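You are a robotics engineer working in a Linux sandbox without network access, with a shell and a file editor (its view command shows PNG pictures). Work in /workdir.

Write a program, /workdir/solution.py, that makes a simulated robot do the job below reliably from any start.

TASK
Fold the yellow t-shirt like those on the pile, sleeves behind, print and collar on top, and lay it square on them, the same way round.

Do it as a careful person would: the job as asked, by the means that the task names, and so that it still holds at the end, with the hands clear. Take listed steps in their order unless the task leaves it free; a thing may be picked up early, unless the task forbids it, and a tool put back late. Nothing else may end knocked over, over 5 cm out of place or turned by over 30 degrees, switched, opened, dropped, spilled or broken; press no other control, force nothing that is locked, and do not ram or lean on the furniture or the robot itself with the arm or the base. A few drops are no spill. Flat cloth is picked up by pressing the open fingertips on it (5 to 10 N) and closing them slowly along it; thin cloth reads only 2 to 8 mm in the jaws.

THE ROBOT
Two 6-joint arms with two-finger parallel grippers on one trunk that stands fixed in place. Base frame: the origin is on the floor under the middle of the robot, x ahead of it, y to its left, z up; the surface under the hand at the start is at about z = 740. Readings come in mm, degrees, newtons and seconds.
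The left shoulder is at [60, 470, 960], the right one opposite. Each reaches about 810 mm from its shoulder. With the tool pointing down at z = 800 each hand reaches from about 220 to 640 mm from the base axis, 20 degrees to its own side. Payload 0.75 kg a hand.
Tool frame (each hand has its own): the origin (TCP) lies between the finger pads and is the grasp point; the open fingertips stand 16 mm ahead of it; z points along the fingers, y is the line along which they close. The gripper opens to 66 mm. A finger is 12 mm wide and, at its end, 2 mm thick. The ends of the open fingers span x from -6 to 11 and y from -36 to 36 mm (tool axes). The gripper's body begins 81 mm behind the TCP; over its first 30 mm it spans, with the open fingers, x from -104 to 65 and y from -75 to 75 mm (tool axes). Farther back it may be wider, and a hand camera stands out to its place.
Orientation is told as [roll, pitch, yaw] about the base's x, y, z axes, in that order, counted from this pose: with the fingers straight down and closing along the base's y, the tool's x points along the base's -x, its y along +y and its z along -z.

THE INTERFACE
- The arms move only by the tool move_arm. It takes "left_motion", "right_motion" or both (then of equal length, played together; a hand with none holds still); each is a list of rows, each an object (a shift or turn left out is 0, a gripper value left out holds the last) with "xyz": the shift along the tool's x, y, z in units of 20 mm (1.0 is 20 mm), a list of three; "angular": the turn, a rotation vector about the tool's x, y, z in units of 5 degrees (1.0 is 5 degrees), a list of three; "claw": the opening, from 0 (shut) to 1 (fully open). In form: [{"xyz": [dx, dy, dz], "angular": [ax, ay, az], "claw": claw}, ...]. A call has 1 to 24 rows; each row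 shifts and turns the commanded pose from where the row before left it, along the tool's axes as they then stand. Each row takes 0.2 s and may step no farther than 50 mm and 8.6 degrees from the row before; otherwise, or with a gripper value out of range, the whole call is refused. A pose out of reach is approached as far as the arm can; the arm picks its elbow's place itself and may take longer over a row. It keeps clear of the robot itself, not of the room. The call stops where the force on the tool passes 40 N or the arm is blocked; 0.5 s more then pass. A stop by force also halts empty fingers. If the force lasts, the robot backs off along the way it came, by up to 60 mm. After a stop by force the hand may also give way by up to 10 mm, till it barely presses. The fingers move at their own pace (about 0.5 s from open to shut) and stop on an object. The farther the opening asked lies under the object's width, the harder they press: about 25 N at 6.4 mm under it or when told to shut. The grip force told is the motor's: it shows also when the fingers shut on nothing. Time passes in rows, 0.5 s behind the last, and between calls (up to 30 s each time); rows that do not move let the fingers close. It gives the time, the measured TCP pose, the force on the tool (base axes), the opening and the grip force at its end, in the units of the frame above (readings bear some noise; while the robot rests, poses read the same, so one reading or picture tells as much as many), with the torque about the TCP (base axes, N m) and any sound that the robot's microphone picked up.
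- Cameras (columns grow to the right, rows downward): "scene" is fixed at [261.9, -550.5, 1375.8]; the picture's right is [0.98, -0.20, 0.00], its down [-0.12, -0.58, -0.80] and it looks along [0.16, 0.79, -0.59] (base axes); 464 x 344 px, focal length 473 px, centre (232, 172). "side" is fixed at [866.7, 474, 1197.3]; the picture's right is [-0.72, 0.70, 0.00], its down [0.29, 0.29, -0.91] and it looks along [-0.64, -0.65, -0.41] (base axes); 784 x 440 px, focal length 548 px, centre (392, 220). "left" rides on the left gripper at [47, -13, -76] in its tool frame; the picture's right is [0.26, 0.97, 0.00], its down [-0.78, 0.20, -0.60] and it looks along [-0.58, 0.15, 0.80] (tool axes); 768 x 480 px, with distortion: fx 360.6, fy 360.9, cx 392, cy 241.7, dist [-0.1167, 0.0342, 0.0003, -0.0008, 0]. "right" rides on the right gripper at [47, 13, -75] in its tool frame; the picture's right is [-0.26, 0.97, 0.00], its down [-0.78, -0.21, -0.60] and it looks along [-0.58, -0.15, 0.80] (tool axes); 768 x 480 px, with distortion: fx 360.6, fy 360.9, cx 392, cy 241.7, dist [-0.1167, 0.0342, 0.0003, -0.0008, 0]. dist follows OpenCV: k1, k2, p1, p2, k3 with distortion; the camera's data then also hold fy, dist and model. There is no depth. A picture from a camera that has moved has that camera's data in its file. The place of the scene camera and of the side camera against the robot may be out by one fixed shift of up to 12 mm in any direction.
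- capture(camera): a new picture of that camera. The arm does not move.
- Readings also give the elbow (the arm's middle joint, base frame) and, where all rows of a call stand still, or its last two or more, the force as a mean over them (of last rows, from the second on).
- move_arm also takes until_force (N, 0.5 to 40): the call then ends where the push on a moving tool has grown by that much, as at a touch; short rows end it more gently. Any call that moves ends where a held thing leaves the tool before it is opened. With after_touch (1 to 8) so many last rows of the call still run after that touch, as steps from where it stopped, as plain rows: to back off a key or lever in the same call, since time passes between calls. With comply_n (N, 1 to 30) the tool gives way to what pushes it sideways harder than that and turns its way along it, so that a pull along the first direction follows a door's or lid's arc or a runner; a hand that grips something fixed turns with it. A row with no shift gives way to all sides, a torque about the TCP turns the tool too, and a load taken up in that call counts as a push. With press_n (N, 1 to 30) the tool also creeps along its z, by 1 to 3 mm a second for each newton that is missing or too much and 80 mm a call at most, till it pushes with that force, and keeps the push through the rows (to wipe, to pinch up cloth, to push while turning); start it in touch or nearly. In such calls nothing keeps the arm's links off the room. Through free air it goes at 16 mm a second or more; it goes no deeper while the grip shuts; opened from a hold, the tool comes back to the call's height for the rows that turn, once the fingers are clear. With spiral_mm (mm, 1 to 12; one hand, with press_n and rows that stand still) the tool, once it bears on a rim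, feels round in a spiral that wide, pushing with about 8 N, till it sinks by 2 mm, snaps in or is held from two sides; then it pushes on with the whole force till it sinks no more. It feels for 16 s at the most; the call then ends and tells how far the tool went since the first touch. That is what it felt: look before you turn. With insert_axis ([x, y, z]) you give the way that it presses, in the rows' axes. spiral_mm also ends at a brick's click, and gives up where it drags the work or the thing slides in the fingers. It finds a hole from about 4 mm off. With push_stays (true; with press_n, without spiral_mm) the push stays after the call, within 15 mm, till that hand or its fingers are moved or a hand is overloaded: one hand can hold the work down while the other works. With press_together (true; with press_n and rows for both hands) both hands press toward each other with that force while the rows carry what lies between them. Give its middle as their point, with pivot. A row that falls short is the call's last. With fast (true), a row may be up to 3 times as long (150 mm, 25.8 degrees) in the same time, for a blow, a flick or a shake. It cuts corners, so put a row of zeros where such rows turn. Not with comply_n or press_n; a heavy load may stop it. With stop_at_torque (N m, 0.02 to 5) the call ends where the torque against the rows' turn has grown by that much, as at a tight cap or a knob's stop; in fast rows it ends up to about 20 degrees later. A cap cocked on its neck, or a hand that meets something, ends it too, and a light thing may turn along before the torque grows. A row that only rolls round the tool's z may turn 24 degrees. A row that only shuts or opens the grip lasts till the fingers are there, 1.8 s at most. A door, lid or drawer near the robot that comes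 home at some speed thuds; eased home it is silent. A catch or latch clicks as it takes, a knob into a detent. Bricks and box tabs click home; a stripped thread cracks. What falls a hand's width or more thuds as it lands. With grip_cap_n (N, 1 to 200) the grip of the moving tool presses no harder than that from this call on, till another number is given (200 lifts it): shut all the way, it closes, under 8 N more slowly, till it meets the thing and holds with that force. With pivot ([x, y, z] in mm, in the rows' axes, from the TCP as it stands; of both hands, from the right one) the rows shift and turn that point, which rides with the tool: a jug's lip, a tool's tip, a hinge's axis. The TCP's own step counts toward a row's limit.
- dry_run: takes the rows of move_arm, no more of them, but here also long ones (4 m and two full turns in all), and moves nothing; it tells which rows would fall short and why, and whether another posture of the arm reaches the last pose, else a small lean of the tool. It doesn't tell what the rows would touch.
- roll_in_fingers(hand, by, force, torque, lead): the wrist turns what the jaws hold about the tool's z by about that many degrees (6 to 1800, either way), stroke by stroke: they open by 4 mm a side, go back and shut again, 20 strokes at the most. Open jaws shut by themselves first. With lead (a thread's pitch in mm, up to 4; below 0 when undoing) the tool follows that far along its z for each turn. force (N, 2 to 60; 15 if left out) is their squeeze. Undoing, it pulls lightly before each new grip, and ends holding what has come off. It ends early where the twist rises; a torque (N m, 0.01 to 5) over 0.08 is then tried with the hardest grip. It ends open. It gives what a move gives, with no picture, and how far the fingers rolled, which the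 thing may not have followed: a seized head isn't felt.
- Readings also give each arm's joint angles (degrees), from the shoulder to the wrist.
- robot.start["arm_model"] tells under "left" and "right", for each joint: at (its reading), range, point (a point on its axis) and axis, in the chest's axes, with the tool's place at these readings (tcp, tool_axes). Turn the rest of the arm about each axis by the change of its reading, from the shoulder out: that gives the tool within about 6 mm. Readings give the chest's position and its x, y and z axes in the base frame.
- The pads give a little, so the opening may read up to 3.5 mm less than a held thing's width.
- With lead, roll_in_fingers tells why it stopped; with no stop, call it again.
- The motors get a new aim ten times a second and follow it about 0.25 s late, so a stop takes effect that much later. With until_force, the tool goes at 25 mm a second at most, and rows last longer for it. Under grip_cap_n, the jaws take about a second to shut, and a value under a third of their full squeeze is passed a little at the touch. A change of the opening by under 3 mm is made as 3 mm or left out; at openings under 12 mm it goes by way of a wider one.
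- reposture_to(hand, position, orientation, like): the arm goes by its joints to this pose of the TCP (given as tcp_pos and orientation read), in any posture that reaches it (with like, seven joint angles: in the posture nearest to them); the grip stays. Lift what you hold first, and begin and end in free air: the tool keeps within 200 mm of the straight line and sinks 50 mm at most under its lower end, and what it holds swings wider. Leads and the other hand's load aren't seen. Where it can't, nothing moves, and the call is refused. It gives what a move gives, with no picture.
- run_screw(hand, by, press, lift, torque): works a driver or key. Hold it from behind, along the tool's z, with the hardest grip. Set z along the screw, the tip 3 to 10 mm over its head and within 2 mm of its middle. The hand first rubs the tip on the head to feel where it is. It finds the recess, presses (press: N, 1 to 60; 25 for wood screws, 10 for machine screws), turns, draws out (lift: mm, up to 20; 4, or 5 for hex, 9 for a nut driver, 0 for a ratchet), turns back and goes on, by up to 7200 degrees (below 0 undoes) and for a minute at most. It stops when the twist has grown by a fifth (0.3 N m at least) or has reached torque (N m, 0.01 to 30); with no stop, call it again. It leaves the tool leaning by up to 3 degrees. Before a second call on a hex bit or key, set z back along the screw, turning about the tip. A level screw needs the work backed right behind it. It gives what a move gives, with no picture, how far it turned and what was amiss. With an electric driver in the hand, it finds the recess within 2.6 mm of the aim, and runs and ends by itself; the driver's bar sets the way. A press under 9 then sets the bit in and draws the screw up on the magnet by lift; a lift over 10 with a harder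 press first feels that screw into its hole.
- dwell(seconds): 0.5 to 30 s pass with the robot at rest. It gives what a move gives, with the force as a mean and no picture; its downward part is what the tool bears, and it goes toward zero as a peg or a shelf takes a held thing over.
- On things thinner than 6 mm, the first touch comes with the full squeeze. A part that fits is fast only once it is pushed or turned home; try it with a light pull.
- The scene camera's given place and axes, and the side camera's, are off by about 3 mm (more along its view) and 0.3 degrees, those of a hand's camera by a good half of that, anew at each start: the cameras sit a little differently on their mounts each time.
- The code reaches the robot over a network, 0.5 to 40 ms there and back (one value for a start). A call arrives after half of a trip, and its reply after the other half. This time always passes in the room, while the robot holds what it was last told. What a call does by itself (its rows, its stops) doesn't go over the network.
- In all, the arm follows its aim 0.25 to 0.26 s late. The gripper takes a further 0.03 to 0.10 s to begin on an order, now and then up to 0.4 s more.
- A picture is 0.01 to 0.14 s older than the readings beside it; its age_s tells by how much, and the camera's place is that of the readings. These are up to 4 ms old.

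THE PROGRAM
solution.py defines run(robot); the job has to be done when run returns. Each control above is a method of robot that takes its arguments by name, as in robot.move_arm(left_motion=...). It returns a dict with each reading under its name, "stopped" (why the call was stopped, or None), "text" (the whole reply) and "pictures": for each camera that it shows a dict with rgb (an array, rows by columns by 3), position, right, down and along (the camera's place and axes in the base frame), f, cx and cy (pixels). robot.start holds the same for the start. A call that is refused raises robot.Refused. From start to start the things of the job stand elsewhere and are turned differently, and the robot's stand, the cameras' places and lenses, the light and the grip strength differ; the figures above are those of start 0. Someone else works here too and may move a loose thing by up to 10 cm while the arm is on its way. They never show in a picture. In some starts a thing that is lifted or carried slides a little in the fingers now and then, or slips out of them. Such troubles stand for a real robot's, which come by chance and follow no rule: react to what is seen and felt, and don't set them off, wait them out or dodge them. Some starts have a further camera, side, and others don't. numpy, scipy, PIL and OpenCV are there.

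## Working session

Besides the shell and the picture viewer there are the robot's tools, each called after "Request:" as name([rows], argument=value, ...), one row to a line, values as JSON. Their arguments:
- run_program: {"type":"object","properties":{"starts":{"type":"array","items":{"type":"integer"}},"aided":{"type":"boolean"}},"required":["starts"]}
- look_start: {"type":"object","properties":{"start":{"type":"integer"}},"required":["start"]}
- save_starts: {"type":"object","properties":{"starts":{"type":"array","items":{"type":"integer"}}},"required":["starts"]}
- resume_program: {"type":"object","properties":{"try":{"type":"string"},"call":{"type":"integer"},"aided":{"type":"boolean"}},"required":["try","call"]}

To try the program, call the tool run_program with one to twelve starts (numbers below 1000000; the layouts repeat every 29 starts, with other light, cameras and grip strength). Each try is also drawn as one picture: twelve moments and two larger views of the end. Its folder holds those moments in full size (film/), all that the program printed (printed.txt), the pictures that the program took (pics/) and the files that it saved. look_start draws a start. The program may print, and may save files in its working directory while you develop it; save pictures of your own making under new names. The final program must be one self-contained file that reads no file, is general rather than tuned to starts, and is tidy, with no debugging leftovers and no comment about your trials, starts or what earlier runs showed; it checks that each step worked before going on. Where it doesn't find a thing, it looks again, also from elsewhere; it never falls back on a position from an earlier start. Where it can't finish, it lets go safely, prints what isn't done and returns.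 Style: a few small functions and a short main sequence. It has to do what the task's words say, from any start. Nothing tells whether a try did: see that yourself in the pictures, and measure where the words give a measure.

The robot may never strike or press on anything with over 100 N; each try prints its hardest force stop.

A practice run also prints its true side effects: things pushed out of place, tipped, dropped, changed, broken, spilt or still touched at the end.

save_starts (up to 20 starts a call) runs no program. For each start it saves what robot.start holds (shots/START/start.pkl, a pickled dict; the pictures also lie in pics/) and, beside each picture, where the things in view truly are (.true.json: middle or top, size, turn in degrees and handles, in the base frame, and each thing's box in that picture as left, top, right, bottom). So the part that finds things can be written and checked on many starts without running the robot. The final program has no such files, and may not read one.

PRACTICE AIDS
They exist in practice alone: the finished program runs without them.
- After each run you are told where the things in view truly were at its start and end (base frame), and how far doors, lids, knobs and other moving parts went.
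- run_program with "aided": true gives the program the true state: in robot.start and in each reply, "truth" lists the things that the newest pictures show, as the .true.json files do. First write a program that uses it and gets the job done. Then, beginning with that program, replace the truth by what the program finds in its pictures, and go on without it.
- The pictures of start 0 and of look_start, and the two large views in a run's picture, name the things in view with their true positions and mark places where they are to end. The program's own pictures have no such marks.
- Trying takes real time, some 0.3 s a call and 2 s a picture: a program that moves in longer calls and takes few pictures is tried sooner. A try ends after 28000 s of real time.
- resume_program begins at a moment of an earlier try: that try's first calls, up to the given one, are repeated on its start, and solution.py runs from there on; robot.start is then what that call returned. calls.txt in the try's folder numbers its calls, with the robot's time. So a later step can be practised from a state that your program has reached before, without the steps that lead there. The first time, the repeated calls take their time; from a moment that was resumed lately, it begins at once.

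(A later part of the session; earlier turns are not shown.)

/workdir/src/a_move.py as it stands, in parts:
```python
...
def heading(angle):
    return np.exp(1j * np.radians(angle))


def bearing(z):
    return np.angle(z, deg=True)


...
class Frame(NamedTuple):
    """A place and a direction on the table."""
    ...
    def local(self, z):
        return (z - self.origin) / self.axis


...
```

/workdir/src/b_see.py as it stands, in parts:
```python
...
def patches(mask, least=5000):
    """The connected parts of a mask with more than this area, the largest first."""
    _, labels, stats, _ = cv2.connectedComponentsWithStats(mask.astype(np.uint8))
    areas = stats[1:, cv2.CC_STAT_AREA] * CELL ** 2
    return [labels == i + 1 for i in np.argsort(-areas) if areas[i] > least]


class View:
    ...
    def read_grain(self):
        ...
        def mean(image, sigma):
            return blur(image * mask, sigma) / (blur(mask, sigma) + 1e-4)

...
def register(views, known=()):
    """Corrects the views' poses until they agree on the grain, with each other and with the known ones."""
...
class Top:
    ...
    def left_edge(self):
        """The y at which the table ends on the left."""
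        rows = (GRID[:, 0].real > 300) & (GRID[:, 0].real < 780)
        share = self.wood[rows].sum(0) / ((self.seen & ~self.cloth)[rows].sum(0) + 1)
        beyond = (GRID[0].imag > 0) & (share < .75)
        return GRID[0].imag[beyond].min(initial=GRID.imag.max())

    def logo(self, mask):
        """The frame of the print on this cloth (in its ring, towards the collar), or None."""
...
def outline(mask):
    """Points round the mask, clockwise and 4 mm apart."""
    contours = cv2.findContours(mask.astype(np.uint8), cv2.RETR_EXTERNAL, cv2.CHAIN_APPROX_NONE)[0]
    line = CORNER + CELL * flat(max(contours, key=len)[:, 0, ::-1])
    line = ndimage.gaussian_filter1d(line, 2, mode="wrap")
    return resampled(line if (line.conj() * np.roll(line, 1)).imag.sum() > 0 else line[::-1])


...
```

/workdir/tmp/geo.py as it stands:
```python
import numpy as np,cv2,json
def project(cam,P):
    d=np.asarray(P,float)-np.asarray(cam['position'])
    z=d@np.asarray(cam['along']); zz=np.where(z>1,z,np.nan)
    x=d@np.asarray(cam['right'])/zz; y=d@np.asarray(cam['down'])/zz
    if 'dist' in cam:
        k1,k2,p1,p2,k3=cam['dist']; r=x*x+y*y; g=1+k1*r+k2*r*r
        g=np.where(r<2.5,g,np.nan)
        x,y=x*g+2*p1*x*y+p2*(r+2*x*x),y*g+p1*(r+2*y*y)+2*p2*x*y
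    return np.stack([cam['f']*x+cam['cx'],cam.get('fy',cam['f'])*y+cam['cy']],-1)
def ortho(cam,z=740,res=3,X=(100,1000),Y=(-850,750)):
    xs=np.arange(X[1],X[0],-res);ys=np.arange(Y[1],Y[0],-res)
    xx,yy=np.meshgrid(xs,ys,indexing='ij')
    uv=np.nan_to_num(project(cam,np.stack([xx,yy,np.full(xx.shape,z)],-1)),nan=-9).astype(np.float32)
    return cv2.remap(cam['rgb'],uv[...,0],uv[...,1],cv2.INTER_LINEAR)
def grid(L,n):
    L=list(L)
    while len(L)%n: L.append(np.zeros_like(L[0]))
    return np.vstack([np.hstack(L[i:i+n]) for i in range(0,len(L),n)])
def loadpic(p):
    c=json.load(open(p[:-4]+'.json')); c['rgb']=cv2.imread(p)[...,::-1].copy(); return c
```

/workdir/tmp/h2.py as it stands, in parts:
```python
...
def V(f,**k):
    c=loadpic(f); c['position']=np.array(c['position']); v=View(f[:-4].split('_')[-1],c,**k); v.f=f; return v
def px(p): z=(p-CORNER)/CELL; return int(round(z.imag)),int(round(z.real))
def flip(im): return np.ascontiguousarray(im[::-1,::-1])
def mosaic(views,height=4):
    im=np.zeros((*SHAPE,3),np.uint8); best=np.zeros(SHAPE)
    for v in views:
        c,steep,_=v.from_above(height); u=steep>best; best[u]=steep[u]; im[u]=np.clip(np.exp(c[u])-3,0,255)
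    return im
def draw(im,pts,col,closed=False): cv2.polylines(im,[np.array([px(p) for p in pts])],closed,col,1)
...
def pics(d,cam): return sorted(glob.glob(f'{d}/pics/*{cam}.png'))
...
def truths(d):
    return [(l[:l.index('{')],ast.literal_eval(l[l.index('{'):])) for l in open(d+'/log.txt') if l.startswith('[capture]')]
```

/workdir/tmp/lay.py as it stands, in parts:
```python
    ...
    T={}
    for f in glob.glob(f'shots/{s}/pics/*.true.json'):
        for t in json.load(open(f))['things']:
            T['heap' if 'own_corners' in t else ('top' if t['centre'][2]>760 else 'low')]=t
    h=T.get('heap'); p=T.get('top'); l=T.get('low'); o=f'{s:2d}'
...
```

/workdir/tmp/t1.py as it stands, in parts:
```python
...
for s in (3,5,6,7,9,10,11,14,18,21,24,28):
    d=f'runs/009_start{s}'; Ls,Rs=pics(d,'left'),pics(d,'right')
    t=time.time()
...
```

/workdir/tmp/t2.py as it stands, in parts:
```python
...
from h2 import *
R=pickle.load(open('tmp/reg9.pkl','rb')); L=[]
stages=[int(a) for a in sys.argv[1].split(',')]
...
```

View /workdir/tmp/a.png

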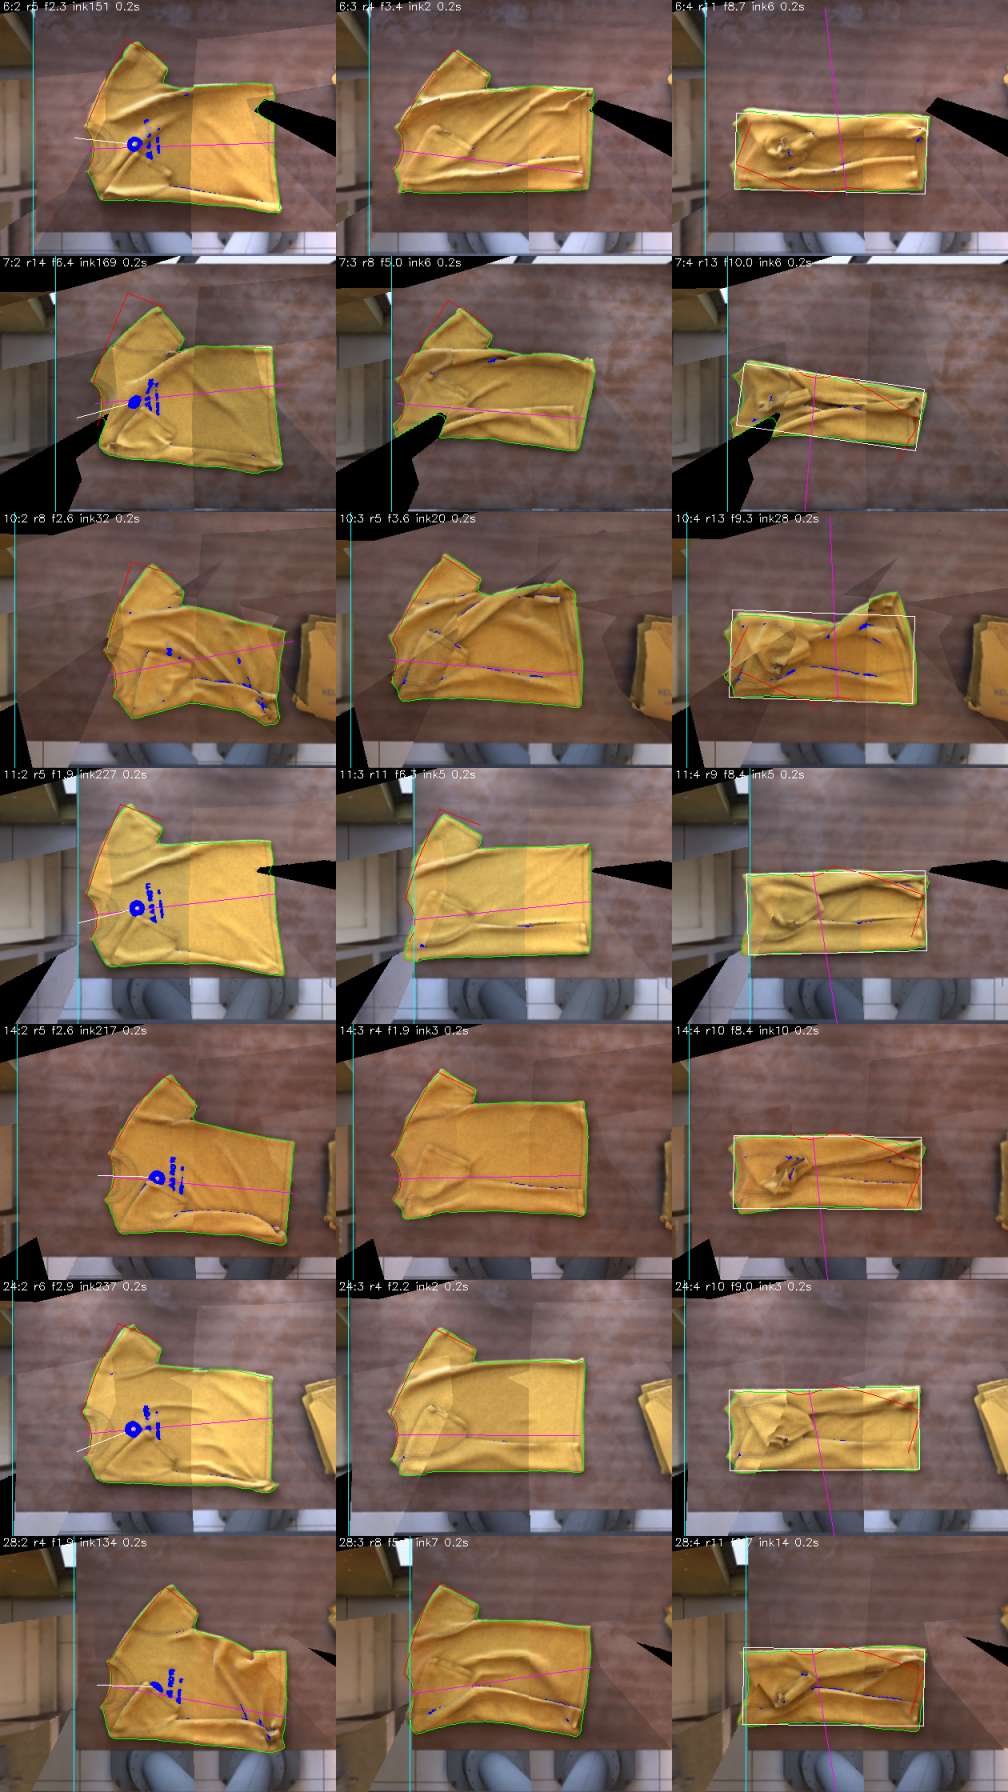

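```bash
cd /workdir; grep -h "^\[move_arm" runs/009*/log.txt runs/01*/log.txt runs/02*/log.txt | grep -v "None \[\]" | sed 's/^[^]]*\]//' | sed 's/[0-9.]\+/N/g' | cut -c1-200 | sort | uniq -c | sort -rn | head -8
cat > tmp/t3.py <<'E'
import sys; sys.path.insert(0,'/workdir/tmp')
from h2 import *
import json
R=pickle.load(open('tmp/reg9.pkl','rb')); L=[]
for s in R:
    vs=[V(f,fix=x) for f,x in R[s][0]]
    for v in vs: v.read_grain()
    d=f'runs/009_start{s}'
    tr=[t for f in glob.glob(f'shots/{s}/pics/*.true.json') for t in (lambda j:j if isinstance(j,list) else j['things'])(json.load(open(f)))]
    S=complex(*[t for t in tr if 'own_corners' in t][0]['own_corners'][2][:2]); P=max((t for t in tr if 'size' in t and 'own_corners' not in t),key=lambda t:t['centre'][2])
    PF=Frame(complex(*P['centre'][:2]),heading(P['yaw']+90))
    top=Top(vs,32); m=[p for p in patches(top.cloth) if GRID[p].mean().imag<0][0]; b=box(m,1); lg=Top(vs,41).logo(m)
    txt=f"{s} pile {np.round(PF.local(b.frame.origin))} {bearing(b.frame.axis/PF.axis):.1f} {np.round(b[1:])} logo "+(f"{np.round(PF.local(lg.origin))} {bearing(lg.axis/PF.axis):.1f}" if lg else '-')
    edge=top.left_edge(); top=Top(vs,left_edge=edge); m=[p for p in patches(top.cloth) if GRID[p].mean().imag>0][0]; line=outline(m); c=GRID[m].mean()
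    im=mosaic(vs); draw(im,line,(0,255,0),True); cv2.circle(im,px(S),2,(255,0,0),-1)
    tip=line[(abs(line-c)*.6+(c-line).imag*.4).argmax()]; cv2.circle(im,px(tip),2,(0,0,255),-1)
    j,i=px(c); L.append(cv2.resize(flip(im[max(i-75,0):][:150,j-75:j+75]),(260,260)))
    tv=V(pics(d,'right')[2]); register([tv],vs); top=Top([tv]); m=patches(top.cloth&(GRID.imag>-120),1000)[0]; line=outline(m); tail=line[line.imag.argmin()]
    A=complex(*truths(d)[2][1]['own_corners'][0][:2])
    print(txt,'tip',np.round(tip-S),'tail',np.round(tail-A),tv.fix)
cv2.imwrite('tmp/a.png',grid(L,6)[...,::-1])
E
python3 tmp/t3.py
```

```text
     31  stop=None ['right hand out of reach, approached as far as the arm can: row N (row N: joint N at its end (N is at the shoulder); short by N mm and N degrees)']
     16  stop=None ["right hand out of reach, approached as far as the arm can: row N (row N: the arm would meet the robot's body; short by N mm and N degrees)"]
     12  stop=None ['left hand out of reach, approached as far as the arm can: row N (row N: the arm would meet the other arm; short by N mm and N degrees)']
      8  stop=None ["left hand out of reach, approached as far as the arm can: row N (row N: the arm would meet the robot's body; short by N mm and N degrees)", "right hand out of reach, approached as far as 
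      7  stop=None ['left hand out of reach, approached as far as the arm can: row N (row N: the arm would meet the other arm; short by N mm and N degrees)', 'right hand out of reach, approached as far as the
      6  stop=None ["right hand out of reach, approached as far as the arm can: row N (row N: the arm can't take that pose from this posture; short by N mm and N degrees)"]
      5  stop=None ["left hand out of reach, approached as far as the arm can: row N (row N: the arm can't take that pose from this posture; short by N mm and N degrees)"]
      4  stop=None ['the right wrist leant on something, up to N N']
3 pile (2+1j) -1.5 [233. 208.   8.] logo (1+13j) -6.7 tip (7-6j) tail (-20-14j) [-0.4  2.4  2.   1.2 -1.9  2.7]
5 pile (-6-4j) -1.8 [234. 208.   2.] logo (-10+1j) 2.4 tip (46-21j) tail (19-2j) [ 1.1  0.7 -0.2  0.5 -2.4  0.5]
6 pile (5-1j) -2.0 [219. 213.  11.] logo (-5+10j) -27.7 tip (3-6j) tail (-4+5j) [-0.2  3.   1.5  0.3  1.  -0.1]
7 pile (-4-5j) -1.2 [237. 215.   2.] logo (-9+5j) -7.7 tip (2-9j) tail (2-1j) [-0.7  1.2 -0.3  0.1 -1.8 -0.6]
9 pile (-1-6j) -1.0 [231. 212.   2.] logo (-5+4j) -6.6 tip (50-23j) tail (-19-6j) [-2.1  0.3 -3.7 -0.5  1.5  0.8]
10 pile (1+2j) -1.8 [235. 208.   2.] logo (-3+8j) -3.7 tip (53-12j) tail (-19-0j) [-3.   1.9  1.9  0.2  4.  -0.4]
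11 pile (1+35j) 0.3 [229. 133.  68.] logo (-6+15j) -15.8 tip (50-22j) tail (6+1j) [ 2.  -0.5  2.7  2.6 -1.8  1. ]
14 pile (-2-12j) -0.2 [238. 216.   2.] logo (-7-1j) -1.0 tip (46-27j) tail (-15-18j) [ 0.6  2.2 -2.2  0.7 -3.6  0.8]
18 pile (2+6j) 19.9 [209. 189.  31.] logo - tip (56-13j) tail (8-4j) [-0.1 -0.6  1.6  1.3 -0.4 -0.3]
21 pile (-7-2j) -1.0 [235. 213.   2.] logo (-12+8j) -1.1 tip (45-25j) tail (-2+5j) [-0.5  0.6  1.2 -1.2  2.  -0.3]
24 pile (3+0j) -2.7 [233. 208.   3.] logo (-1+5j) 0.8 tip (6-5j) tail (12+2j) [-0.4 -2.7  0.1  2.6  5.  -1.5]
28 pile (-5-0j) -11.2 [233. 222.  13.] logo (-9+8j) -8.0 tip (-3-8j) tail (-16-7j) [-0.7 -1.8 -1.6 -3.6  2.5  3.1]
```

View /workdir/tmp/a.png

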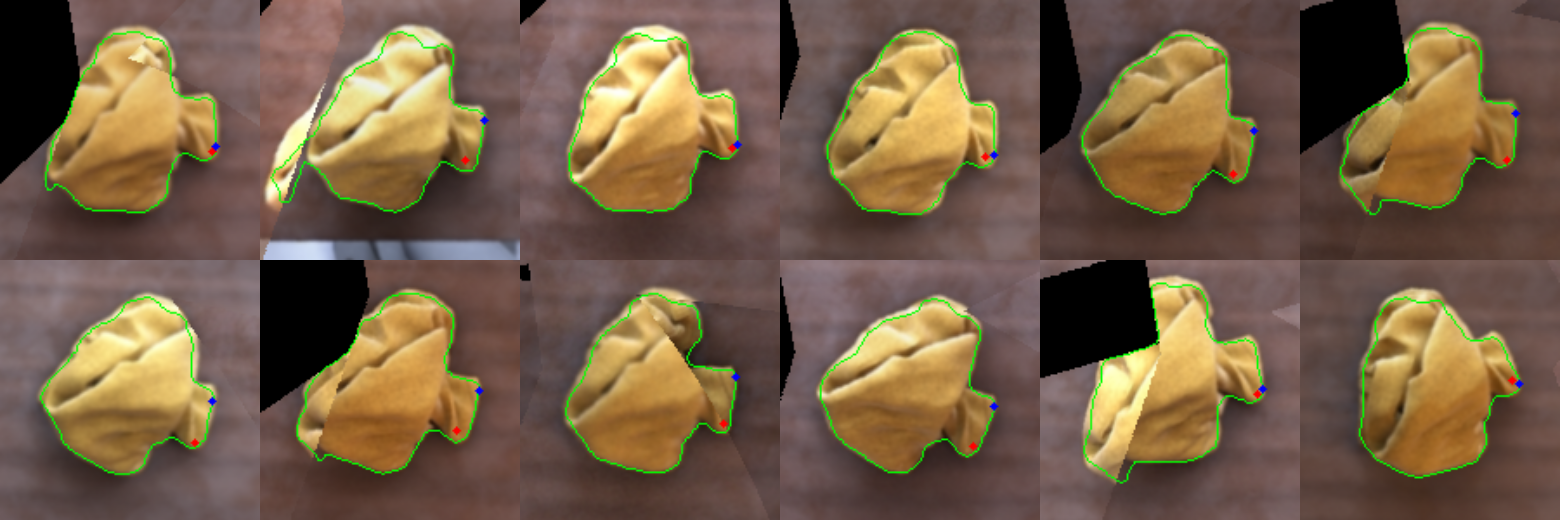

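```bash
cd /workdir; for s in 3 6 7 10 11 14 18 24 28; do grep -A2 "^\[move_arm.*\(reach\|leant\)" runs/009_start$s/log.txt | grep -v "^--\|capture\|^pinch\|^frame\|None \[\]" | sed 's/move_arm real [0-9.]* //; s/approached as far as the arm can: row [0-9]* //g; s/out of reach//g; s/stop=None//; s/ F \[.*//' | cut -c1-170 | sed "s/^/$s /"; done | head -50
```

```text
3 [t=50.5]  ["right hand , (row 18: the arm would meet the robot's body; short by 13.0 mm and 0.0 degrees)"]
3     left 18 cmd [305. 288. 765.  20.   0. -90.] err [  1. -22.   5.   1.  -3.  -1.]
3     right 18 cmd [ 265. -130.  765.   20.    0.   90.] err [ 9. 19. 23.  1.  3.  1.]
3 [t=82.7]  ["right hand , (row 1: the arm would meet the robot's body; short by 4.0 mm and 1.0 degrees)"]
3     left 10 cmd [322. 132. 766.  40. -21. -90.] err [ 34.   5.  -9. -36.  20. -24.]
3     right 10 cmd [152. -86. 766.  40. -21.  90.] err [108. -69.  -9. -37.  18. -28.]
3 [t=90.2] stop=stopped in row 8 (left hand): the force on the tool passed its limit at 49 N (the readings are from after the stop) (hand on the other arm); the commanded p
3     left 8 cmd [ 140. -142.  848.   14.   -8.  -28.] err [ 79. 125.  75.   4.   5. -40.]
3     right 8 cmd [  3. -68. 846.   0.   0. 152.] err [108. -34.  87.   6.   0.   8.]
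3 [t=95.2]  ["left hand , (row 6: the arm would meet the robot's body; short by 16.0 mm and 3.0 degrees)", "right hand , (row 6: the arm would meet the robot's body; short 
3     left 7 cmd [ 140. -142.  798.   14.   -8.  -28.] err [ 25.  34.  49.   1.   1. -10.]
3     right 7 cmd [  3. -68. 796.   0.   0. 152.] err [36. -8. 52.  3.  2.  4.]
3 [t=96.8]  ['right hand , (row 5: the arm would meet the other arm; short by 31.0 mm and 1.0 degrees)']
3     left 9 cmd [ 369.  -88. 1050.   15.  -27.  -28.] err [ -13.   -1. -184.   -8.   14.    0.]
3     right 9 cmd [ 228.  -12. 1050.    0.    0.  152.] err [ -36.   -9. -172.   -0.    1.    0.]
3 [t=98.2]  ['right hand , (row 4: the arm would meet the other arm; short by 19.0 mm and 0.0 degrees)']
3     left 14 cmd [369. 179. 775.   0.   0. -28.] err [  -0. -212.  189.    4.   -8.   -1.]
3     right 14 cmd [228. 255. 775.  14.  61. 152.] err [  -2. -223.  192.  -14.  -61.    0.]
3 [t=106.0]  ["right hand , (row 6: the arm would meet the robot's body; short by 10.0 mm and 2.0 degrees)"]
3     right 6 cmd [ 88. -75. 846.   0.   0. 125.] err [16.  4.  8.  1.  1.  2.]
3 [t=106.8]  ["right hand , (row 1: the arm would meet the robot's body; short by 24.0 mm and 1.0 degrees)"]
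3     right 6 cmd [ 88. -75. 750.   0.   0. 125.] err [ 16.   4. 102.   1.   1.   2.]
3 [t=109.7]  ["right hand , (row 1: the arm would meet the robot's body; short by 17.0 mm and 1.0 degrees)"]
3     right 3 cmd [ 88. -75. 796.   0.   0. 125.] err [16.  4. 55.  1.  1.  1.]
6 [t=49.7]  ["right hand , (row 18: the arm would meet the robot's body; short by 13.0 mm and 0.0 degrees)"]
6     left 18 cmd [305. 288. 765.  20.   0. -90.] err [ 4. -4.  6.  1. -1.  0.]
6     right 18 cmd [ 265. -130.  765.   20.    0.   90.] err [13.  3. 17.  0.  1. -0.]
6 [t=70.4]  ["left hand , (row 2: the arm would meet the robot's body; short by 6.0 mm and 0.0 degrees)", "right hand , (row 2: the arm would meet the robot's body; short b
6     left 4 cmd [295. 370. 857.  45.   0. -90.] err [  6.  -0. -73.  -0.  -0.  -0.]
6     right 4 cmd [295. -53. 857.  45.   0.  90.] err [  5.  -5. -86.  -0.  -1.   1.]
6 [t=88.2]  ['left hand , (row 7: the arm would meet the other arm; short by 46.0 mm and 13.0 degrees)']
6     left 8 cmd [444. -74. 849.  42. -12. -16.] err [ -3.  86.  71.  -3.   2. -36.]
6     right 8 cmd [299. -62. 846.   0.   0. 174.] err [ 23. -12.  64.   4.   4.   3.]
6 [t=89.3]  ['left hand , (row 3: the arm would meet the other arm; short by 16.0 mm and 4.0 degrees)', 'right hand , (row 3: the arm would meet the other arm; short by 5.0
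6     left 9 cmd [444. -74. 753.  42. -12. -16.] err [ 15.  76. 102.  -2.   5. -22.]
6     right 9 cmd [299. -62. 750.   0.   0. 174.] err [ 44. -35. 101.   3.   0.  -4.]
6 [t=91.5] stop=stopped in row 1 (left hand): the arm was blocked (hand on the other arm); the commanded pose is now the measured one ['left hand , (row 1: the arm would me
6     left 4 cmd [444. -74. 799.  42. -12. -16.] err [  2.  48.  71.  -2.   1. -21.]
6     right 4 cmd [299. -62. 796.   0.   0. 174.] err [ 1. -5. 50.  1.  1.  2.]
6 [t=97.4]  ['right hand , (row 13: joint 2 at its end (1 is at the shoulder); short by 14.0 mm and 3.0 degrees)']
6     left 19 cmd [507. 382. 775.   0.   0. -16.] err [  -1. -123.  119.   -1.   -0.   -0.]
6     right 19 cmd [348. 398. 775.  25.  74. 174.] err [   4. -131.  132.    4.   -2.   -0.]
6 [t=101.1]  ["right hand , (row 1: the arm can't take that pose from this posture; short by 11.0 mm and 2.0 degrees)"]
6     left 8 cmd [ 450.  300. 1280.   33.  -14. -184.] err [  50.  -36. -245.  -30.   12.  147.]
6     right 8 cmd [ 430. -130. 1240.   27.   24.  203.] err [ -90.  331. -245.    2.   43.  -25.]
7 [t=50.8]  ["right hand , (row 18: the arm would meet the robot's body; short by 11.0 mm and 0.0 degrees)"]
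7     left 18 cmd [305. 288. 765.  20.   0. -90.] err [ 5. -5.  2.  1. -1.  1.]
7     right 18 cmd [ 265. -130.  765.   20.    0.   90.] err [15.  2. 13.  1.  0. -0.]
7 [t=72.4]  ["left hand , (row 2: the arm would meet the robot's body; short by 11.0 mm and 0.0 degrees)", "right hand , (row 2: the arm would meet the robot's body; short 
7     left 4 cmd [295. 370. 857.  45.   0. -90.] err [  5.   1. -72.  -0.  -0.  -0.]
```

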